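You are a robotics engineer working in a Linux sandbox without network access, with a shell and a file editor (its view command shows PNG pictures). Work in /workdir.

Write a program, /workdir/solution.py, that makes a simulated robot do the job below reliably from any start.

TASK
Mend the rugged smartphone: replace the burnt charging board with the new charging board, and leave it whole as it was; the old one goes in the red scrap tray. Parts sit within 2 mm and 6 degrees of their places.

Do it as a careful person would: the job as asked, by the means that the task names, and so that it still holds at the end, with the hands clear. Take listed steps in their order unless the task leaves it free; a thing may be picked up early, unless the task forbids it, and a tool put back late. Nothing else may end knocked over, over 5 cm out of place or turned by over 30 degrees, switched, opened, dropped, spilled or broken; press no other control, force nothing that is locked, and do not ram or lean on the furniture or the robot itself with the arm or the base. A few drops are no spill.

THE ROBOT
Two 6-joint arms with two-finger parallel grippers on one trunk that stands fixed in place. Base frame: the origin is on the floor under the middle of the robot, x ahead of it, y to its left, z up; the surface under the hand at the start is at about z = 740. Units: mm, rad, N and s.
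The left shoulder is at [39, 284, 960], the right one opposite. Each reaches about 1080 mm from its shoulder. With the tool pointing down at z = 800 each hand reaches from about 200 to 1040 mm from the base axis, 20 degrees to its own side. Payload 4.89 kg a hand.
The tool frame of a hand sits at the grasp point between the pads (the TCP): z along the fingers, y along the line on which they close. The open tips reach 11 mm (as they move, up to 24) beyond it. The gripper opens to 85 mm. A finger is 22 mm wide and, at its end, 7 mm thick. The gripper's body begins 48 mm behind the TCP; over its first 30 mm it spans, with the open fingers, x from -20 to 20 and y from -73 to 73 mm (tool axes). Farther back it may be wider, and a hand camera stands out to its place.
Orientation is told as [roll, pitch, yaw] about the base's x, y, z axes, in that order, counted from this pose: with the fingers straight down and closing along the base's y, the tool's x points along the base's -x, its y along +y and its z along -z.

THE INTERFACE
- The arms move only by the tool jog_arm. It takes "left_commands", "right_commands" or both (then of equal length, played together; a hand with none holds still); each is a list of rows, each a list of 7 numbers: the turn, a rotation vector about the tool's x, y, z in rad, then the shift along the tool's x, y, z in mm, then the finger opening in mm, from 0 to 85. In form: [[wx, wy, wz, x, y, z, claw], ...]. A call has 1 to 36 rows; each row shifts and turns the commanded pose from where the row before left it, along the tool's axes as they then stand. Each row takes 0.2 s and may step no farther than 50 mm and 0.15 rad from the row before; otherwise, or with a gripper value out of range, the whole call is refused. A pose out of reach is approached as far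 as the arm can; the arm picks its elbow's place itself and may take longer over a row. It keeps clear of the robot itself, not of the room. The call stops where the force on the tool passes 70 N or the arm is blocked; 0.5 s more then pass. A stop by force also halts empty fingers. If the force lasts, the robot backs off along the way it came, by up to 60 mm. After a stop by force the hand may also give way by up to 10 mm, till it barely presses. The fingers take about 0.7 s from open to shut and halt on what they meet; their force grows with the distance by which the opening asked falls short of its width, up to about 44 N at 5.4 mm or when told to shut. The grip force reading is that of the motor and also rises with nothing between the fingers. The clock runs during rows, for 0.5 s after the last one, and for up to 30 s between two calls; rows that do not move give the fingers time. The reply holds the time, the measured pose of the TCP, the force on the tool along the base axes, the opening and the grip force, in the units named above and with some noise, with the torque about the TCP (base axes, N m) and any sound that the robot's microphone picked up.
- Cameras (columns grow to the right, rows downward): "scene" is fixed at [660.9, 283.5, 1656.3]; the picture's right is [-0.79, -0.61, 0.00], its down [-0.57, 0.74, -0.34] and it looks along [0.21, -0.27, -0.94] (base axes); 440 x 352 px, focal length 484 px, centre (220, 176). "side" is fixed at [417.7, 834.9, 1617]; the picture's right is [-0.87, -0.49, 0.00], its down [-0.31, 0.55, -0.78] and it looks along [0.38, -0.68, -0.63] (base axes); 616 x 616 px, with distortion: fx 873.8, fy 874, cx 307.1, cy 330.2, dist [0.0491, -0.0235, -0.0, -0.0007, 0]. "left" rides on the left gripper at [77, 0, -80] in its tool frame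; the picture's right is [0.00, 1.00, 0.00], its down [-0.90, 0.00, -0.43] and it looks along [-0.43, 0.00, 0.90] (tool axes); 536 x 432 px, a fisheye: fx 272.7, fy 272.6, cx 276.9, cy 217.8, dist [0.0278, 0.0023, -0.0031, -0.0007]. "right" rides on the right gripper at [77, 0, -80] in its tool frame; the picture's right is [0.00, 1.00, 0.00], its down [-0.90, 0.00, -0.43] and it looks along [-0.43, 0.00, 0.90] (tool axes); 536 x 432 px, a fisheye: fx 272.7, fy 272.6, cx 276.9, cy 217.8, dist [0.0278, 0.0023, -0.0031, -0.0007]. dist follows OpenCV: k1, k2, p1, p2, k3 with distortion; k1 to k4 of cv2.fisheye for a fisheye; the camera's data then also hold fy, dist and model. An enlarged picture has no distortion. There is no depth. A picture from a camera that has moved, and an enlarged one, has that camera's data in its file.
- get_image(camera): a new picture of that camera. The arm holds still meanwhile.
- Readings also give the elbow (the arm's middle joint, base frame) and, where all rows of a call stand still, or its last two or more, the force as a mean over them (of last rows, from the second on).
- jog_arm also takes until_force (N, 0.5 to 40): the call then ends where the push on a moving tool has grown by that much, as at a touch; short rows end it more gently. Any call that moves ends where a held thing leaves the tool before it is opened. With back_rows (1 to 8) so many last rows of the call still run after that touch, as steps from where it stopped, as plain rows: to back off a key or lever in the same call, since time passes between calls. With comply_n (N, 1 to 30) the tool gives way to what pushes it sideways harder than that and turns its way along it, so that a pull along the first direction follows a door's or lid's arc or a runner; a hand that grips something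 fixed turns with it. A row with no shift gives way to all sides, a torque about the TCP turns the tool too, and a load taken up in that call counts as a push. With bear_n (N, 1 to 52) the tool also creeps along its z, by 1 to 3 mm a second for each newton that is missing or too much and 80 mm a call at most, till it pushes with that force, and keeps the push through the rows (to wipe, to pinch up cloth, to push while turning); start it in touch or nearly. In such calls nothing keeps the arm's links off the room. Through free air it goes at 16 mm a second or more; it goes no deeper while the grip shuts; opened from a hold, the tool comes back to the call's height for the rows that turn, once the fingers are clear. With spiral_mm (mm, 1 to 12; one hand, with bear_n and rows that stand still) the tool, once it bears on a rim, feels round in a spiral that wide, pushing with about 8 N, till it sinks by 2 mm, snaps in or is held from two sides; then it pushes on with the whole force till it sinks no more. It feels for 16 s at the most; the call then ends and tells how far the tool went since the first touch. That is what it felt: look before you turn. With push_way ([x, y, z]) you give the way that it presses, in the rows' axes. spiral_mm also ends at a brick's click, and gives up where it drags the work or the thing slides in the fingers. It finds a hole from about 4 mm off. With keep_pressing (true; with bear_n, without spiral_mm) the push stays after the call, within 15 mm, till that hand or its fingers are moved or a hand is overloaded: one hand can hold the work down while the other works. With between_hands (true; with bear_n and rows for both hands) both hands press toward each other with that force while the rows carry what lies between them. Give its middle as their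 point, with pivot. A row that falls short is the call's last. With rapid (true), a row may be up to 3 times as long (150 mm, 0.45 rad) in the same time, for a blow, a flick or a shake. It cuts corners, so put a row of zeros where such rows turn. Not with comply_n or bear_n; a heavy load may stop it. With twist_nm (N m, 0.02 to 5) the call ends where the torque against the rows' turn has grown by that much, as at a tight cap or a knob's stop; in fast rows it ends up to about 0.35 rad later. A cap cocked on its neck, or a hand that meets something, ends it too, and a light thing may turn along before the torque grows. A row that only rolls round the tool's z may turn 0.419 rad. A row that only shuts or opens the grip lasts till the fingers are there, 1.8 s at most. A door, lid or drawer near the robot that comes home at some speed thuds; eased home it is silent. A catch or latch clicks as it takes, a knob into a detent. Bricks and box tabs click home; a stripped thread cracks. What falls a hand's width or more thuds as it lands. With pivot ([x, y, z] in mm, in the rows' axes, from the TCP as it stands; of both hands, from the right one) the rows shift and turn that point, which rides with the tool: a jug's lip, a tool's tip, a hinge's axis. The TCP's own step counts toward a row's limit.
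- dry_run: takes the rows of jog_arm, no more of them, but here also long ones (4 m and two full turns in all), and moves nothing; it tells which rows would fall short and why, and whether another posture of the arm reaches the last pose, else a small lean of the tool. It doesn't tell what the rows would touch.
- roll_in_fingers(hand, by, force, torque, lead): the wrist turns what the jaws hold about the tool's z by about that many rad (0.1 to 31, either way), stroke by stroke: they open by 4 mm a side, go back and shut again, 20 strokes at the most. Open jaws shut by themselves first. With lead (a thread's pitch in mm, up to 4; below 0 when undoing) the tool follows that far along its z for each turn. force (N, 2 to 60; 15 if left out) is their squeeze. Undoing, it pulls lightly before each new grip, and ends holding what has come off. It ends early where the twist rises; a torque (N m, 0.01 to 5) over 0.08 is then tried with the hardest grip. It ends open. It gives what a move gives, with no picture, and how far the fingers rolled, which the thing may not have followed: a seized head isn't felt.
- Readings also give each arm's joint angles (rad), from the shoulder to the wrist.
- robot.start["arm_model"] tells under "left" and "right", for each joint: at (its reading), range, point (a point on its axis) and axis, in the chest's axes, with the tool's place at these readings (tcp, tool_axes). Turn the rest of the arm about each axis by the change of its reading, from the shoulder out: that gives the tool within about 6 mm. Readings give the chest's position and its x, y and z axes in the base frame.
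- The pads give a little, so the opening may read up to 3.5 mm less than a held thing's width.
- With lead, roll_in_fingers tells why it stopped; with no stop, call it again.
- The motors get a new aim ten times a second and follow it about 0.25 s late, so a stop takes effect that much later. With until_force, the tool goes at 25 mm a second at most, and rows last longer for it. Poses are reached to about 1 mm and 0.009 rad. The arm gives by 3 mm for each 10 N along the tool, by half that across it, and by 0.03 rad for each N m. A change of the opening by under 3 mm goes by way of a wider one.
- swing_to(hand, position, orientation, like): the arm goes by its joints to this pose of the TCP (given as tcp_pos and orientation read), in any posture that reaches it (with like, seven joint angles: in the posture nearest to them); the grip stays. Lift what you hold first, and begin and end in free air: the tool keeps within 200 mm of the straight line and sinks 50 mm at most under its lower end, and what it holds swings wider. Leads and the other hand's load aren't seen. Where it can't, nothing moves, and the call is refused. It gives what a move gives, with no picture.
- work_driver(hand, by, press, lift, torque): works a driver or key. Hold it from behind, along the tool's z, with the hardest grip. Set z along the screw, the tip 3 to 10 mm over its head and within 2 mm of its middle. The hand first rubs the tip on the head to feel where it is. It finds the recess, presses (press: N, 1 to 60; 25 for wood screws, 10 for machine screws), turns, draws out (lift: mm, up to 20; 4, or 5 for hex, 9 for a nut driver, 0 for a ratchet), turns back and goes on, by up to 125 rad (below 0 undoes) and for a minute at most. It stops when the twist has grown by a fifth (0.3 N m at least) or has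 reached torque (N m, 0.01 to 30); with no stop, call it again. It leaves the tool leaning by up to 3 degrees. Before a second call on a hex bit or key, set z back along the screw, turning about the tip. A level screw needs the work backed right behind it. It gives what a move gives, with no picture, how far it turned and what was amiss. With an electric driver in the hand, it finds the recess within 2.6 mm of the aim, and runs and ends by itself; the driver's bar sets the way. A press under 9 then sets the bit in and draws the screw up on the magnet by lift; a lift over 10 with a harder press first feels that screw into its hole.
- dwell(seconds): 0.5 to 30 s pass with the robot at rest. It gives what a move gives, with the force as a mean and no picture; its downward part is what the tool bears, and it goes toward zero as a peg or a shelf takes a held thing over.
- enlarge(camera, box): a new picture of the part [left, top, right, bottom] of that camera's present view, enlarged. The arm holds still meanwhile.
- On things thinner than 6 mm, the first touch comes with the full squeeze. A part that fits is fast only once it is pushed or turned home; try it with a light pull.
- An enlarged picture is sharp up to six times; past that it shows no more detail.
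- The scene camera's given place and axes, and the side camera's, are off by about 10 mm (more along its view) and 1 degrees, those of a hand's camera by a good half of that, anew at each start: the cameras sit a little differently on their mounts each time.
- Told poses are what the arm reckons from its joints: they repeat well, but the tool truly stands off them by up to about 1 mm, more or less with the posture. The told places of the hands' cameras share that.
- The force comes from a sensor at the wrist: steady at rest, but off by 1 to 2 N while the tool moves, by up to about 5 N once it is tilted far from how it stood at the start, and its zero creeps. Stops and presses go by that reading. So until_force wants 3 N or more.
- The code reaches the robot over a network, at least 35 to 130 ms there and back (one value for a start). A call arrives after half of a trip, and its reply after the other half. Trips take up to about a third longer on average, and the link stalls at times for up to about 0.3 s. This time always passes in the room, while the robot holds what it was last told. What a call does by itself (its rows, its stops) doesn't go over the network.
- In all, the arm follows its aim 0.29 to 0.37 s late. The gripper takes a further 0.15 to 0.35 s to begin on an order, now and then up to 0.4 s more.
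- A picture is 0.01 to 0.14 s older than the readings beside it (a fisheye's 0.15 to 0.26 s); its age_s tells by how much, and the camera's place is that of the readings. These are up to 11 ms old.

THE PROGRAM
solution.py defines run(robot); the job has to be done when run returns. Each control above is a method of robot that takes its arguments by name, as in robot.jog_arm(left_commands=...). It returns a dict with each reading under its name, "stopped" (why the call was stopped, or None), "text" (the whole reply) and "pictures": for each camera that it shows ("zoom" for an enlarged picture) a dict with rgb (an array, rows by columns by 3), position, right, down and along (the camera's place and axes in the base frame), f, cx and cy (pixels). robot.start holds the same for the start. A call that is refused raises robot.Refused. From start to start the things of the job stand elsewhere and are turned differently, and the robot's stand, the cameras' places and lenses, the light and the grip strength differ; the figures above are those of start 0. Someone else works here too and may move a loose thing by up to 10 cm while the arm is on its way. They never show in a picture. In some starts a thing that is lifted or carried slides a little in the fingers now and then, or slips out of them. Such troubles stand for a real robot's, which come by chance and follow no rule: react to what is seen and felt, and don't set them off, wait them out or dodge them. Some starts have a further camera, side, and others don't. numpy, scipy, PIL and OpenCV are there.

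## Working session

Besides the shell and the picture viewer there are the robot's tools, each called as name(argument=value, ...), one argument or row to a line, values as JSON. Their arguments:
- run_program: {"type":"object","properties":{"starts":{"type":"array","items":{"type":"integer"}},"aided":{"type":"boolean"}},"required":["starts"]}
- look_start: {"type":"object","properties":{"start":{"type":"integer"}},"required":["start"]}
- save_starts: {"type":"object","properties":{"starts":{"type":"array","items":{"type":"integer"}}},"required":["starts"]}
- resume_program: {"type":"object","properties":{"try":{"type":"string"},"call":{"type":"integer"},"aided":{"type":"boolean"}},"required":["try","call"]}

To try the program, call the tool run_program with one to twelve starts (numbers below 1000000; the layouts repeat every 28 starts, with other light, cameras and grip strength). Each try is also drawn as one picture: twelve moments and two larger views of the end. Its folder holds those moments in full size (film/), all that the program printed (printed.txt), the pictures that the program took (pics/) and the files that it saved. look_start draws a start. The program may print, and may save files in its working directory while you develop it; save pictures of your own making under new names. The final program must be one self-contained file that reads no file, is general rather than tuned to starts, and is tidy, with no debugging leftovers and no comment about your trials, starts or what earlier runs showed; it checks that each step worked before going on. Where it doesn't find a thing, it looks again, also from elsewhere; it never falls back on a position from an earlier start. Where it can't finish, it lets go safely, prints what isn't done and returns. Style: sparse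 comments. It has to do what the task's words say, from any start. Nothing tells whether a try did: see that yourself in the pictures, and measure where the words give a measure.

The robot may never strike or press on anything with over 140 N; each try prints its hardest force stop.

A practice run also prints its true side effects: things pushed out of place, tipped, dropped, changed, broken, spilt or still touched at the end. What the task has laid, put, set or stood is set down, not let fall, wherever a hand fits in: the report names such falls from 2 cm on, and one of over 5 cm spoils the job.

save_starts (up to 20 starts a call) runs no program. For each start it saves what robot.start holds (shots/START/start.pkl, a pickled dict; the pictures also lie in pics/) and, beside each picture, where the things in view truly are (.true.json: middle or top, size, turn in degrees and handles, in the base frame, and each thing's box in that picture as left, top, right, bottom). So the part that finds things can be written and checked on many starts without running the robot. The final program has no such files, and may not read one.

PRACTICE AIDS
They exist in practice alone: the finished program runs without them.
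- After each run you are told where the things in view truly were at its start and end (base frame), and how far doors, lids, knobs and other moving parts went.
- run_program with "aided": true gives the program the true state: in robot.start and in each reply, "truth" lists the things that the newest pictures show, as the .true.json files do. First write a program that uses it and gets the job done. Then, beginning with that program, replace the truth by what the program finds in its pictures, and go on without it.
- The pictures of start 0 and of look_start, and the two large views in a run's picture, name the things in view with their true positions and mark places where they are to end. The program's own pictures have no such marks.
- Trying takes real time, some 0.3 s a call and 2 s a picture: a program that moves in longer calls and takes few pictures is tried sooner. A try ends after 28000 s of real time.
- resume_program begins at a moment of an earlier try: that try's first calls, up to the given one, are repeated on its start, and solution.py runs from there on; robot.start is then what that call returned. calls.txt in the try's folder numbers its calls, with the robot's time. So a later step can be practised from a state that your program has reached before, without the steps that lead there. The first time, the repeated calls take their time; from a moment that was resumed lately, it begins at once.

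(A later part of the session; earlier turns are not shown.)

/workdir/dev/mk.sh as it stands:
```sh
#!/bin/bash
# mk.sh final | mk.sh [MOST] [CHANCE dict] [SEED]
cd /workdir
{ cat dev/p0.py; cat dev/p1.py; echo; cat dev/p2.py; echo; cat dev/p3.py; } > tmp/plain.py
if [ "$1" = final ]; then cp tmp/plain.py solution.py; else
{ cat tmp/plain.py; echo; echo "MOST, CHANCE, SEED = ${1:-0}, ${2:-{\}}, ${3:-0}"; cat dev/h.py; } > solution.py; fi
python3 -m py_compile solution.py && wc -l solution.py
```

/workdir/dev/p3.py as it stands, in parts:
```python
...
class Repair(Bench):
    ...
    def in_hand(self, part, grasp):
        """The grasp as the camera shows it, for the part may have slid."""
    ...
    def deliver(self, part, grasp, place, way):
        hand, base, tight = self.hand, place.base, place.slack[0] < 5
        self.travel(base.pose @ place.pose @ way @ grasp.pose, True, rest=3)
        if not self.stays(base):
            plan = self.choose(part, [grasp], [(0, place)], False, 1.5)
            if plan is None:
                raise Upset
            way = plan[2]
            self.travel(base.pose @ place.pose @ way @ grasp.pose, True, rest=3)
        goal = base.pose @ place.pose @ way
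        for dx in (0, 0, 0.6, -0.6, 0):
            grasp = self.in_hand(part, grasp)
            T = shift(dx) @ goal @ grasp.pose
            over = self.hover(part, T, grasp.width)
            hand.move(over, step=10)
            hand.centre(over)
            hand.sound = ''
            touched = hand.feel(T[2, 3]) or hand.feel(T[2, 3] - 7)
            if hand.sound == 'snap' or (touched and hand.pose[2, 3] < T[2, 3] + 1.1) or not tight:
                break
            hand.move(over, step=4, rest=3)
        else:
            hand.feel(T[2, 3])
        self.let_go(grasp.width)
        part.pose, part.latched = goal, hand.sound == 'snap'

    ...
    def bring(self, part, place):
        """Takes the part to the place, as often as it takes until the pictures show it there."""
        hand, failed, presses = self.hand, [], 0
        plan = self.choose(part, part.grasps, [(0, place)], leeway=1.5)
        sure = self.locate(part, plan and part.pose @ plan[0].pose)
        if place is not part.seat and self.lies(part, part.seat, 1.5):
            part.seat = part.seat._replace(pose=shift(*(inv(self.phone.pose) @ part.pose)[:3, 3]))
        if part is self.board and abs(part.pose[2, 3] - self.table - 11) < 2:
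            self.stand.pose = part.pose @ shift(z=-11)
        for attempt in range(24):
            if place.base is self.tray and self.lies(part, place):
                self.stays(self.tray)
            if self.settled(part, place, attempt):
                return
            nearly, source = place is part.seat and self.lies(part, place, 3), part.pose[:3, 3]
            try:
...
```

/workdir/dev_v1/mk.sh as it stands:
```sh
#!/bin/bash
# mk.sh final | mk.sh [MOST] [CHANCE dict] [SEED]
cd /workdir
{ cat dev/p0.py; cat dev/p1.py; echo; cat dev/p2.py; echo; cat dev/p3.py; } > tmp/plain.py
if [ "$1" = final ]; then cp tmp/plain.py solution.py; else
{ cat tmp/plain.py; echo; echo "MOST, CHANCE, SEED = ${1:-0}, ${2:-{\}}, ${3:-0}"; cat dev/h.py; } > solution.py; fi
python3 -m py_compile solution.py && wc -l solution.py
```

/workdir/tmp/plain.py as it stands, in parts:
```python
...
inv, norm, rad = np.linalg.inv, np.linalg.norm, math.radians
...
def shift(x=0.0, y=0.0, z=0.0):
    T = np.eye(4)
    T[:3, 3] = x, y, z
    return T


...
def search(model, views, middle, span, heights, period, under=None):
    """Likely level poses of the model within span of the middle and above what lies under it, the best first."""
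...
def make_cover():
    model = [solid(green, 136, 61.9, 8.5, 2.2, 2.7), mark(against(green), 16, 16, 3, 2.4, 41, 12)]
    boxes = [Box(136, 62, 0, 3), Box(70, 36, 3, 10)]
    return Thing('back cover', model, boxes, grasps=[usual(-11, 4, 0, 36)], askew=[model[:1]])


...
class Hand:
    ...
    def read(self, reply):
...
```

```bash
cd /workdir; for r in runs/035_* runs/034_*; do n=$(grep -c "feel back" $r/notes.txt); [ $n -gt 2 ] || continue; echo $r $(grep "< gauge" $r/notes.txt | grep -o "err [^]]*]"); grep "feel back\|in_hand back\|glance back" $r/notes.txt | sed 's/  */ /g' | cut -d' ' -f5- | sed 's/back cover//; s/(mine.*//; s/G(\[\([^|]*\)|[^)]*)/G \1/; s/|[^]]*]/]/' | cut -c1-120 | sed '2,4d'; done | head -120
```

```text
runs/035_start2002 err [0.1, 0.1, 0.0]
< glance  True [837.3 99.9 769.5] err [0.3, -0.1, 0.5] true [837.0, 100.0, 774.0] yaw 0.0 tilt 0 
< glance  True [797.1 345.0 750.7] err [0.1, 0.0, -0.3] true [797.0, 345.0, 756.0] yaw 0.0 tilt 0 
< in_hand  G -0.0 -0.1 28.0 moved [0.0 0.1 -0.0] err [0.6, -0.3, -0.4] true [838.0, 100.0, 784.0] yaw 0.0 tilt 0 
feel  True dz 2.5 before [ 0.32 -0.19] after [ 0.12 -0.49] df [0.9 0.5 1.6]
< in_hand  G -0.0 0.1 28.0 moved [0.0 -0.2 -0.0] err [0.8, 0.2, -0.5] true [836.0, 100.0, 787.0] yaw 0.0 tilt 0 
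feel  True dz 2.7 before [0.11 0.18] after [ 0.71 -0.12] df [ 0.9 0.3 -0.4]
< in_hand  G -0.0 -0.0 28.0 moved [0.0 0.2 -0.0] err [0.9, 0.8, 0.2] true [836.0, 100.0, 786.0] yaw 0.0 tilt 0 
feel  True dz -0.0 before [0.31 0.04] after [ 0.11 -0.36] df [0. 0.7 1.2]
< glance  True [837.3 100.3 769.5] err [0.4, 0.3, 0.5] true [837.0, 100.0, 774.0] yaw 0.0 tilt 0 
runs/035_start2004 err [-0.5, -0.2, 0.0]
< glance  True [836.6 99.9 769.0] err [-0.4, -0.1, 0.0] true [837.0, 100.0, 774.0] yaw 0.0 tilt 0 
< glance  True [796.1 344.2 750.0] err [-0.9, 0.2, -1.0] true [797.0, 344.0, 756.0] yaw 0.0 tilt 0 
< in_hand  G -0.4 0.0 27.6 moved [0.0 -0.0 0.0] err [-0.7, 0.7, -1.3] true [838.0, 100.0, 786.0] yaw 0.0 tilt 0 
feel  True dz 2.3 before [ 0.06 -0.01] after [ 0.46 -0.41] df [-0.4 -0.1 0.9]
< in_hand  G -0.4 0.0 27.6 moved [0.0 -0.0 0.0] err [-0.6, -0.4, -0.6] true [837.0, 100.0, 786.0] yaw 0.0 tilt 1 
feel  True dz -0.4 before [-0.14 -0.12] after [-0.44 0.08] df [-0.3 -0.2 0.6]
< glance  True [836.2 100.2 768.9] err [-0.8, 0.2, -0.1] true [837.0, 100.0, 774.0] yaw 0.0 tilt 0 
runs/035_start2005 err [0.0, -0.2, 0.0]
< glance  True [787.1 150.1 768.7] err [0.2, 0.1, -0.3] true [787.0, 150.0, 774.0] yaw 0.0 tilt 0 
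< glance  True [747.3 394.4 750.0] err [-0.8, -0.6, -1.0] true [748.0, 395.0, 756.0] yaw 0.0 tilt 0 
< in_hand  G 0.2 -0.1 31.1 moved [0.0 0.1 0.0] err [0.2, -0.0, -0.9] true [747.0, 395.0, 793.0] yaw 0.0 tilt 1 
feel  True dz 0.8 before [-0.05 0.32] after [0.05 0.42] df [0.2 0. 0.7]
< glance  True [747.3 393.2 750.0] err [-0.7, 0.2, -1.0] true [748.0, 393.0, 756.0] yaw 0.0 tilt 0 
< in_hand  G -0.3 -0.0 26.9 moved [-0.0 0.0 0.0] err [-0.1, 0.1, -0.6] true [787.0, 149.0, 784.0] yaw 0.0 tilt 0 
feel  True dz 2.6 before [-0.12 0.33] after [ 0.58 -0.07] df [0. 0.2 0.9]
< in_hand  G -0.3 0.1 26.9 moved [-0.0 -0.1 0.0] err [0.4, 0.4, -0.5] true [786.0, 150.0, 786.0] yaw 0.0 tilt 0 
feel  True dz 2.7 before [-0.02 -0.11] after [ 0.48 -0.31] df [-0.2 0.1 0.7]
< in_hand  G -0.3 0.1 26.9 moved [-0.0 0.1 0.0] err [-0.7, 0.5, -1.0] true [787.0, 150.0, 787.0] yaw 0.0 tilt 0 
feel  True dz 2.9 before [-0.22 0.24] after [0.28 0.14] df [ 0.2 -0.3 0.9]
< in_hand  G -0.3 0.3 26.9 moved [-0.0 -0.2 0.0] err [-0.2, 0.3, -1.1] true [788.0, 150.0, 786.0] yaw 0.0 tilt 0 
feel  True dz -0.5 before [-0.22 -0.17] after [ 0.08 -0.17] df [-0.4 0.4 1.7]
< glance  True [786.7 150.2 768.8] err [-0.3, 0.2, -0.2] true [787.0, 150.0, 774.0] yaw 0.0 tilt 0 
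runs/035_start2007 err [-0.3, 0.1, 0.0]
< glance  True [786.8 99.9 769.0] err [-0.2, -0.1, 0.0] true [787.0, 100.0, 774.0] yaw 0.0 tilt 0 
< glance  True [747.1 344.9 750.2] err [0.1, -0.1, -0.8] true [747.0, 345.0, 756.0] yaw 0.0 tilt 0 
< in_hand  G -0.2 -0.6 27.0 moved [0.0 0.6 0.0] err [-0.0, 0.7, -1.3] true [787.0, 100.0, 786.0] yaw 0.0 tilt 0 
feel  True dz 2.5 before [-0.18 -0.36] after [-0.08 -0.26] df [ 0.2 -0.1 0.7]
< in_hand  G -0.2 -0.4 27.0 moved [0.0 -0.2 0.0] err [0.5, 0.4, -1.4] true [786.0, 99.0, 787.0] yaw 0.0 tilt 0 
feel  True dz 2.4 before [ 0.22 -0.36] after [ 0.02 -0.16] df [ 1. -0.7 0.9]
< in_hand  G -0.2 -0.4 27.0 moved [0.0 -0.0 0.0] err [-0.2, 0.7, -0.8] true [787.0, 99.0, 787.0] yaw 0.0 tilt 0 
feel  True dz 2.3 before [-0.28 0.01] after [-0.28 0.11] df [0.3 0. 2.4]
< in_hand  G -0.2 -0.7 27.0 moved [0.0 0.3 0.0] err [-0.1, 0.2, -1.2] true [787.0, 100.0, 787.0] yaw 0.0 tilt 0 
feel  True dz 2.5 before [-0.18 -0.3 ] after [-0.58 -0. ] df [-1. 0. 0.9]
< in_hand  G -0.2 -0.5 27.0 moved [0.0 -0.2 0.0] err [0.7, 0.6, -0.7] true [786.0, 99.0, 787.0] yaw 0.0 tilt 0 
feel  True dz 2.6 before [-0.08 -0.28] after [-0.28 -0.28] df [-0.3 0. 1.8]
feel  True dz -0.6 before [-0.08 -0.28] after [0.72 0.12] df [0.9 0.9 1.3]
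< glance  True [787.1 99.7 769.0] err [0.1, -0.3, 0.0] true [787.0, 100.0, 774.0] yaw 0.0 tilt 0 
runs/035_start2011 err [0.2, -0.9, 0.0]
< glance  True [836.9 99.7 769.6] err [-0.1, -0.3, 0.6] true [837.0, 100.0, 774.0] yaw 0.0 tilt 0 
< glance  True [796.8 344.6 750.8] err [0.8, -0.4, -0.2] true [796.0, 345.0, 756.0] yaw 0.0 tilt 0 
< in_hand  G -0.3 0.2 27.6 moved [-0.0 -0.2 0.0] err [0.6, -0.9, -0.7] true [837.0, 100.0, 786.0] yaw 0.0 tilt 1 
feel  True dz 2.3 before [ 0.16 -0.26] after [ 0.26 -0.46] df [ 0.2 -0.1 -0.6]
< in_hand  G -0.3 0.1 27.6 moved [-0.0 0.0 0.0] err [0.7, -0.9, 0.4] true [836.0, 101.0, 786.0] yaw 0.0 tilt 0 
feel  True dz 2.8 before [-0.14 0.27] after [ 0.16 -0.03] df [ 0.1 -0.8 0.4]
< in_hand  G -0.3 0.2 27.6 moved [-0.0 -0.1 0.0] err [-0.1, -0.5, -0.4] true [837.0, 100.0, 787.0] yaw 0.0 tilt 1 
feel  True dz 2.9 before [0.06 0.19] after [ 0.46 -0.01] df [-1.4 1.3 1.5]
< in_hand  G -0.3 0.2 27.6 moved [-0.0 -0.0 0.0] err [0.4, -0.4, -0.2] true [837.0, 100.0, 786.0] yaw 0.0 tilt 1 
feel  True dz 3.1 before [-0.24 0.18] after [ 0.06 -0.12] df [-0.1 -0.6 1.1]
< in_hand  G -0.3 0.3 27.6 moved [-0.0 -0.1 0.0] err [0.3, -1.3, -0.2] true [836.0, 101.0, 787.0] yaw 0.0 tilt 0 
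feel  True dz 3.0 before [-0.03 0.4 ] after [0.27 0.1 ] df [0.8 0.3 0.7]
feel  True dz 2.9 before [-0.03 0.4 ] after [0.17 0. ] df [0.8 0.8 0.7]
< glance  False [836.9 99.7 769.6] !!err [-0.1, -1.3, -2.4] true [837.0, 101.0, 777.0] yaw 0.0 tilt 0 
< in_hand  G -0.5 -0.2 27.0 moved [0.0 0.2 0.0] err [0.2, -0.8, 0.3] true [837.0, 100.0, 797.0] yaw 0.0 tilt 1 
feel  True dz 3.5 before [ 0.28 -0.13] after [ 0.78 -0.03] df [-0.1 -0.1 -0.2]
< in_hand  G -0.5 -0.1 27.0 moved [0.0 -0.1 0.0] err [-0.3, -0.8, 0.8] true [837.0, 100.0, 786.0] yaw 0.0 tilt 2 
feel  True dz 1.1 before [-0.22 0.11] after [ 0.08 -0.49] df [ 0.4 -0.1 2. ]
< in_hand  G -0.5 -0.1 27.0 moved [0.0 0.0 0.0] err [0.4, -0.0, 0.9] true [836.0, 100.0, 786.0] yaw 0.0 tilt 1 
feel  True dz 4.3 before [-0.02 -0.28] after [ 0.28 -0.18] df [0.7 0.2 0.2]
< in_hand  G -0.5 -0.1 27.0 moved [0.0 0.0 0.0] err [-0.3, -0.7, 0.5] true [838.0, 100.0, 786.0] yaw 0.0 tilt 1 
feel  True dz 4.3 before [0.08 0.06] after [-0.32 0.06] df [0. 0.6 0.6]
< in_hand  G -0.5 -0.0 27.0 moved [0.0 -0.1 0.0] err [0.5, -0.7, 0.4] true [836.0, 100.0, 786.0] yaw 0.0 tilt 1 
feel  True dz 3.5 before [-0.12 0.12] after [ 0.08 -0.28] df [-0.2 0.7 1.6]
feel  True dz 4.3 before [-0.12 0.12] after [0.18 0.22] df [-0.2 0.3 1.2]
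< glance  False [836.9 99.7 769.6] !!err [-0.1, -1.3, -2.4] true [837.0, 101.0, 777.0] yaw 0.0 tilt 4 
< in_hand  G 0.2 0.1 27.2 moved [0.0 -0.1 -0.0] err [0.5, -1.1, 0.6] true [836.0, 100.0, 800.0] yaw 0.0 tilt 1 
feel  True dz 3.8 before [0.01 0.05] after [ 0.01 -0.25] df [-0.1 0.5 0.1]
< in_hand  G 0.2 0.2 27.2 moved [0.0 -0.1 -0.0] err [-0.4, -0.7, 0.1] true [837.0, 100.0, 786.0] yaw 0.0 tilt 1 
feel  True dz 3.9 before [ 0.11 -0.19] after [-0.29 -0.29] df [ 0. -0.4 0.2]
< in_hand  G 0.2 -0.0 27.2 moved [0.0 0.2 -0.0] err [0.5, -0.1, 0.5] true [837.0, 100.0, 786.0] yaw 0.0 tilt 1 
feel  True dz 0.8 before [-0.09 -0.26] after [ 0.11 -0.36] df [0.4 0.1 1.1]
< glance  True [837.6 98.7 769.6] err [0.7, -1.3, 0.6] true [837.0, 100.0, 774.0] yaw 0.0 tilt 0 
runs/034_start1009 err [-0.5, -1.1, 0.0]
< glance  True [836.2 98.9 769.0] err [-0.8, -1.1, -0.0] true [837.0, 100.0, 774.0] yaw 0.0 tilt 0 
< glance  True [797.1 344.1 750.4] err [0.0, -0.9, -0.6] true [797.0, 345.0, 756.0] yaw 0.0 tilt 0 
< in_hand  G -0.0 0.2 26.9 moved [-0.0 -0.2 0.0] err [-0.4, -1.0, -0.6] true [836.0, 100.0, 785.0] yaw 0.0 tilt 1 
feel  True dz 1.7 before [-0.31 0.11] after [-0.01 -0.39] df [0.2 0.3 0.7]
< in_hand  G -0.0 0.2 26.9 moved [-0.0 -0.0 0.0] err [-1.0, -0.8, -1.0] true [837.0, 100.0, 787.0] yaw 0.0 tilt 0 
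feel  True dz -0.1 before [ 0.09 -0.13] after [ 0.19 -0.23] df [ 0. 0.2 -0.1]
< glance  True [836.9 98.4 769.0] err [-0.1, -1.6, -0.0] true [837.0, 100.0, 774.0] yaw 0.0 tilt 0 
runs/034_start1056 err [0.2, -0.1, 0.0]
< glance  True [787.5 149.9 769.0] err [0.6, -0.2, 0.0] true [787.0, 150.0, 774.0] yaw 0.0 tilt 0 
< glance  True [747.8 395.0 750.2] err [0.8, 0.0, -0.8] true [747.0, 395.0, 756.0] yaw 0.0 tilt 0 
< in_hand  G 0.2 0.0 27.1 moved [0.0 -0.0 0.0] err [0.8, 0.4, -0.8] true [787.0, 150.0, 786.0] yaw -1.0 tilt 1 
feel  True dz 2.8 before [ 0.26 -0.35] after [ 0.26 -0.45] df [-0.2 0. 0.6]
< in_hand  G 0.2 0.1 27.1 moved [0.0 -0.1 0.0] err [0.7, 0.1, -1.1] true [787.0, 150.0, 787.0] yaw 0.0 tilt 0 
feel  True dz -0.4 before [0.26 0.23] after [0.66 0.03] df [-0.3 0. 1. ]
< glance  True [787.6 150.2 769.1] err [0.6, 0.2, 0.1] true [787.0, 150.0, 774.0] yaw 0.0 tilt 0 
runs/034_start1071 err [-0.4, -0.5, 0.0]
< glance  True [786.9 149.4 768.9] err [-0.1, -0.6, -0.1] true [787.0, 150.0, 774.0] yaw 0.0 tilt 0 
< glance  True [746.2 394.5 749.9] err [-0.8, -0.5, -1.1] true [747.0, 395.0, 756.0] yaw 0.0 tilt 0 
< in_hand  G -0.2 -0.1 26.7 moved [-0.0 0.1 -0.0] err [-0.9, -0.3, -1.0] true [788.0, 150.0, 785.0] yaw 0.0 tilt 0 
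feel  True dz 1.8 before [-0.31 -0.23] after [-0.21 -0.03] df [-0.3 -0.3 1.3]
< in_hand  G -0.2 -0.1 26.7 moved [-0.0 -0.1 -0.0] err [-0.6, 0.4, -0.3] true [787.0, 149.0, 786.0] yaw 0.0 tilt 1 
feel  True dz 0.0 before [-0.31 0.1 ] after [-0.01 0.1 ] df [-0.2 0.1 0.6]
< glance  True [787.2 149.2 768.7] err [0.2, -0.8, -0.3] true [787.0, 150.0, 774.0] yaw 0.0 tilt 0 
runs/034_start26 err [-0.1, -0.1, 0.0]
< glance  True [836.9 99.7 768.8] err [-0.1, -0.3, -0.2] true [837.0, 100.0, 774.0] yaw 0.0 tilt 0 
< glance  True [796.8 344.5 750.0] err [-0.2, 0.5, -1.0] true [797.0, 344.0, 756.0] yaw 0.0 tilt 0 
< in_hand  G 0.5 -0.4 27.1 moved [0.0 0.4 0.0] err [-0.8, 0.6, -1.1] true [837.0, 99.0, 785.0] yaw 0.0 tilt 0 
feel  True dz 2.6 before [-0.08 -0.14] after [-0.08 -0.54] df [0.3 0. 0.5]
< in_hand  G 0.5 -0.4 27.1 moved [0.0 -0.1 0.0] err [-0.2, -0.1, -1.5] true [837.0, 100.0, 787.0] yaw 0.0 tilt 0 
feel  True dz 0.0 before [0.02 0.2 ] after [0.12 0.1 ] df [-0.3 -0.2 2.1]
< glance  True [837.0 99.5 768.8] err [0.0, -0.5, -0.2] true [837.0, 100.0, 774.0] yaw 0.0 tilt 0 
runs/034_start27 err [0.2, 0.1, 0.0]
< glance  True [787.4 50.3 768.6] err [0.4, 0.3, -0.4] true [787.0, 50.0, 774.0] yaw 0.0 tilt 0 
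< glance  True [747.0 295.4 750.0] err [0.0, 0.4, -1.0] true [747.0, 295.0, 756.0] yaw 0.0 tilt 0 
< in_hand  G 0.1 -0.2 27.0 moved [0.0 0.2 0.0] err [0.0, -0.2, -0.7] true [787.0, 51.0, 785.0] yaw 0.0 tilt 0 
feel  True dz 2.9 before [-0.1 -0.04] after [0.3 0.16] df [0.4 0.1 1.2]
< in_hand  G 0.1 -0.0 27.0 moved [0.0 -0.2 0.0] err [-0.5, 0.6, -0.9] true [788.0, 50.0, 786.0] yaw 0.0 tilt 0 
```

```bash
cd /workdir; cat > dev/reg.py <<'E'
import re,glob,sys,numpy as np
np.set_printoptions(precision=2,suppress=True,linewidth=200)
nom={'corner guard 1':(60.2,-23.2),'corner guard 2':(60.2,23.2),'corner guard 3':(-60.2,-23.2),'corner guard 4':(-60.2,23.2),'back cover':(0,0),'link cable':(-7,-5),'loudspeaker':(-53.7,0),'burnt charging board':(-49,0)}
F=r'(-?[\d.]+)'
rows={}
for pre in sys.argv[1:]:
  for f in sorted(glob.glob(f'runs/{pre}_*/notes.txt')):
    t=open(f).read()
    m=re.search(r'< gauge  True.*\] \['+F+' '+F+' '+F+r'\|.*err \['+F+', '+F+r'.*true \['+F+', '+F,t)
    if not m: continue
    g=np.array(m.groups(),float); ph=g[:2]; true=g[5:7]
    seat={}
    for n in nom:
        m=re.search('< glance '+n+r' True \['+F+' '+F,t)
        if m: seat[n]=np.array(m.groups(),float)-nom[n]
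    if len(seat)<8: continue
    seat['new charging board']=seat['burnt charging board']
    mean=np.mean([v for v in seat.values()],0)
    cur=None
    for l in t.split('\n'):
        m=re.search(r'> deliver (.*) G\(.*\) (P\(.*\))',l)
        if m: cur=m.group(1) if m.group(2)=='P(phone)' else None
        m=re.search(r'< in_hand (.*) G\(\['+F+' '+F+' '+F+r'\|(-?\d+) (-?\d+) (-?\d+).* err \['+F+', '+F,l)
        if m and cur:
            v=np.array(m.groups()[1:],float)
            if abs(v[5])>3 or abs(v[4])>20: continue
            rows.setdefault(cur.rstrip(' 1234'),[]).append(np.r_[ph-true,seat[cur]-ph,mean-ph,v[1],v[6:8]])
rows['all']=sum(rows.values(),[])
for k,r in rows.items():
    r=np.array(r); py,sy,my,gy,ey=r[:,1],r[:,3],r[:,5],r[:,6],r[:,8]
    eA=py-ey-gy; X=np.c_[sy,my,gy,1+0*gy]; c=np.linalg.lstsq(X,-eA,rcond=None)[0]
    q=lambda e:'%.2f±%.2f'%(e.mean(),max(e.var()-1/12,0)**.5)
    print(k,len(r),'y: A',q(eA),'B',q(eA+sy+gy),'half',q(eA+.5*(sy+gy)),'seat only',q(eA+sy),'mean only',q(eA+my),'best',q(eA+X@c),c)
    px,sx,mx,ex=r[:,0],r[:,2],r[:,4],r[:,7]
    eA=px-ex; X=np.c_[sx,mx,1+0*gy]; c=np.linalg.lstsq(X,-eA,rcond=None)[0]
    print('      x: A',q(eA),'B',q(eA+sx),'mean',q(eA+mx),'best',q(eA+X@c),c)
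E
python dev/reg.py 035 034 029 028 027
```

```text
new charging board 100 y: A -0.23±0.27 B -0.03±0.22 half -0.13±0.20 seat only -0.13±0.33 mean only -0.24±0.29 best 0.00±0.17 [0.06 0.17 0.76 0.16]
      x: A -0.13±0.41 B -0.14±0.52 mean -0.12±0.45 best -0.00±0.39 [-0.11 -0.75  0.14]
loudspeaker 48 y: A -0.35±0.30 B -0.30±0.09 half -0.33±0.17 seat only -0.39±0.30 mean only -0.36±0.28 best -0.00±0.07 [0.55 0.44 1.05 0.28]
      x: A 0.03±0.22 B -0.07±0.24 mean 0.02±0.25 best 0.00±0.22 [ 0.38 -0.16  0.01]
link cable 48 y: A -0.17±0.22 B -0.11±0.21 half -0.14±0.16 seat only -0.14±0.27 mean only -0.17±0.21 best 0.00±0.12 [-0.33  0.93  0.59  0.15]
      x: A 0.24±0.21 B 0.05±0.22 mean 0.23±0.18 best -0.00±0.18 [ 0.03  0.98 -0.22]
back cover 127 y: A -0.23±0.30 B -0.18±0.34 half -0.21±0.24 seat only -0.16±0.38 mean only -0.22±0.26 best 0.00±0.16 [-0.02  1.1   0.75  0.24]
      x: A 0.08±0.32 B 0.18±0.39 mean 0.09±0.36 best -0.00±0.31 [ 0.12 -0.8  -0.09]
corner guard 176 y: A -0.19±0.32 B -0.19±0.18 half -0.19±0.21 seat only -0.24±0.30 mean only -0.19±0.29 best 0.00±0.15 [0.29 0.68 1.06 0.16]
      x: A -0.02±0.22 B 0.02±0.27 mean -0.03±0.23 best 0.00±0.22 [0.03 0.22 0.02]
all 499 y: A -0.22±0.30 B -0.16±0.25 half -0.19±0.22 seat only -0.20±0.34 mean only -0.22±0.28 best 0.00±0.17 [0.07 0.81 0.85 0.19]
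      x: A 0.02±0.31 B 0.02±0.38 mean 0.01±0.33 best -0.00±0.31 [ 0.06 -0.22 -0.02]
```

```bash
cd /workdir; python - <<'E'
p='dev/p3.py'; s=open(p).read()
def rep(a,b):
    global s
    assert a in s, a
    s=s.replace(a,b)
rep("""            part.seat = part.seat._replace(pose=shift(*(inv(self.phone.pose) @ part.pose)[:3, 3]))
""","""            # Each part that is seen in its seat is one more measure of where the phone is.
            off = part.pose - self.phone.pose @ part.seat.pose
            self.phone.pose = shift(*off[:2, 3] / (self.stack.index(part) + 2)) @ self.phone.pose
""")
rep("""        for dx in (0, 0, 0.6, -0.6, 0):
            grasp = self.in_hand(part, grasp)
            T = shift(dx) @ goal @ grasp.pose
""","""        for aside in ((0, 0), (0, 0), (0.6, 0), (-0.6, 0), (0, 0.5), (0, -0.5), (0, 0)):
            grasp = self.in_hand(part, grasp)
            T = shift(*aside) @ goal @ grasp.pose
""")
open(p,'w').write(s)
E
dev/mk.sh 0; awk 'length>120' tmp/plain.py; python - <<'E'
print([ (s, s%28) for s in (3003,3004,3005,3006,3007,3008,3009,3010,3011,3012,3013,3014)], 2011%28)
E
```

```text
1327 solution.py
[(3003, 7), (3004, 8), (3005, 9), (3006, 10), (3007, 11), (3008, 12), (3009, 13), (3010, 14), (3011, 15), (3012, 16), (3013, 17), (3014, 18)] 23
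```

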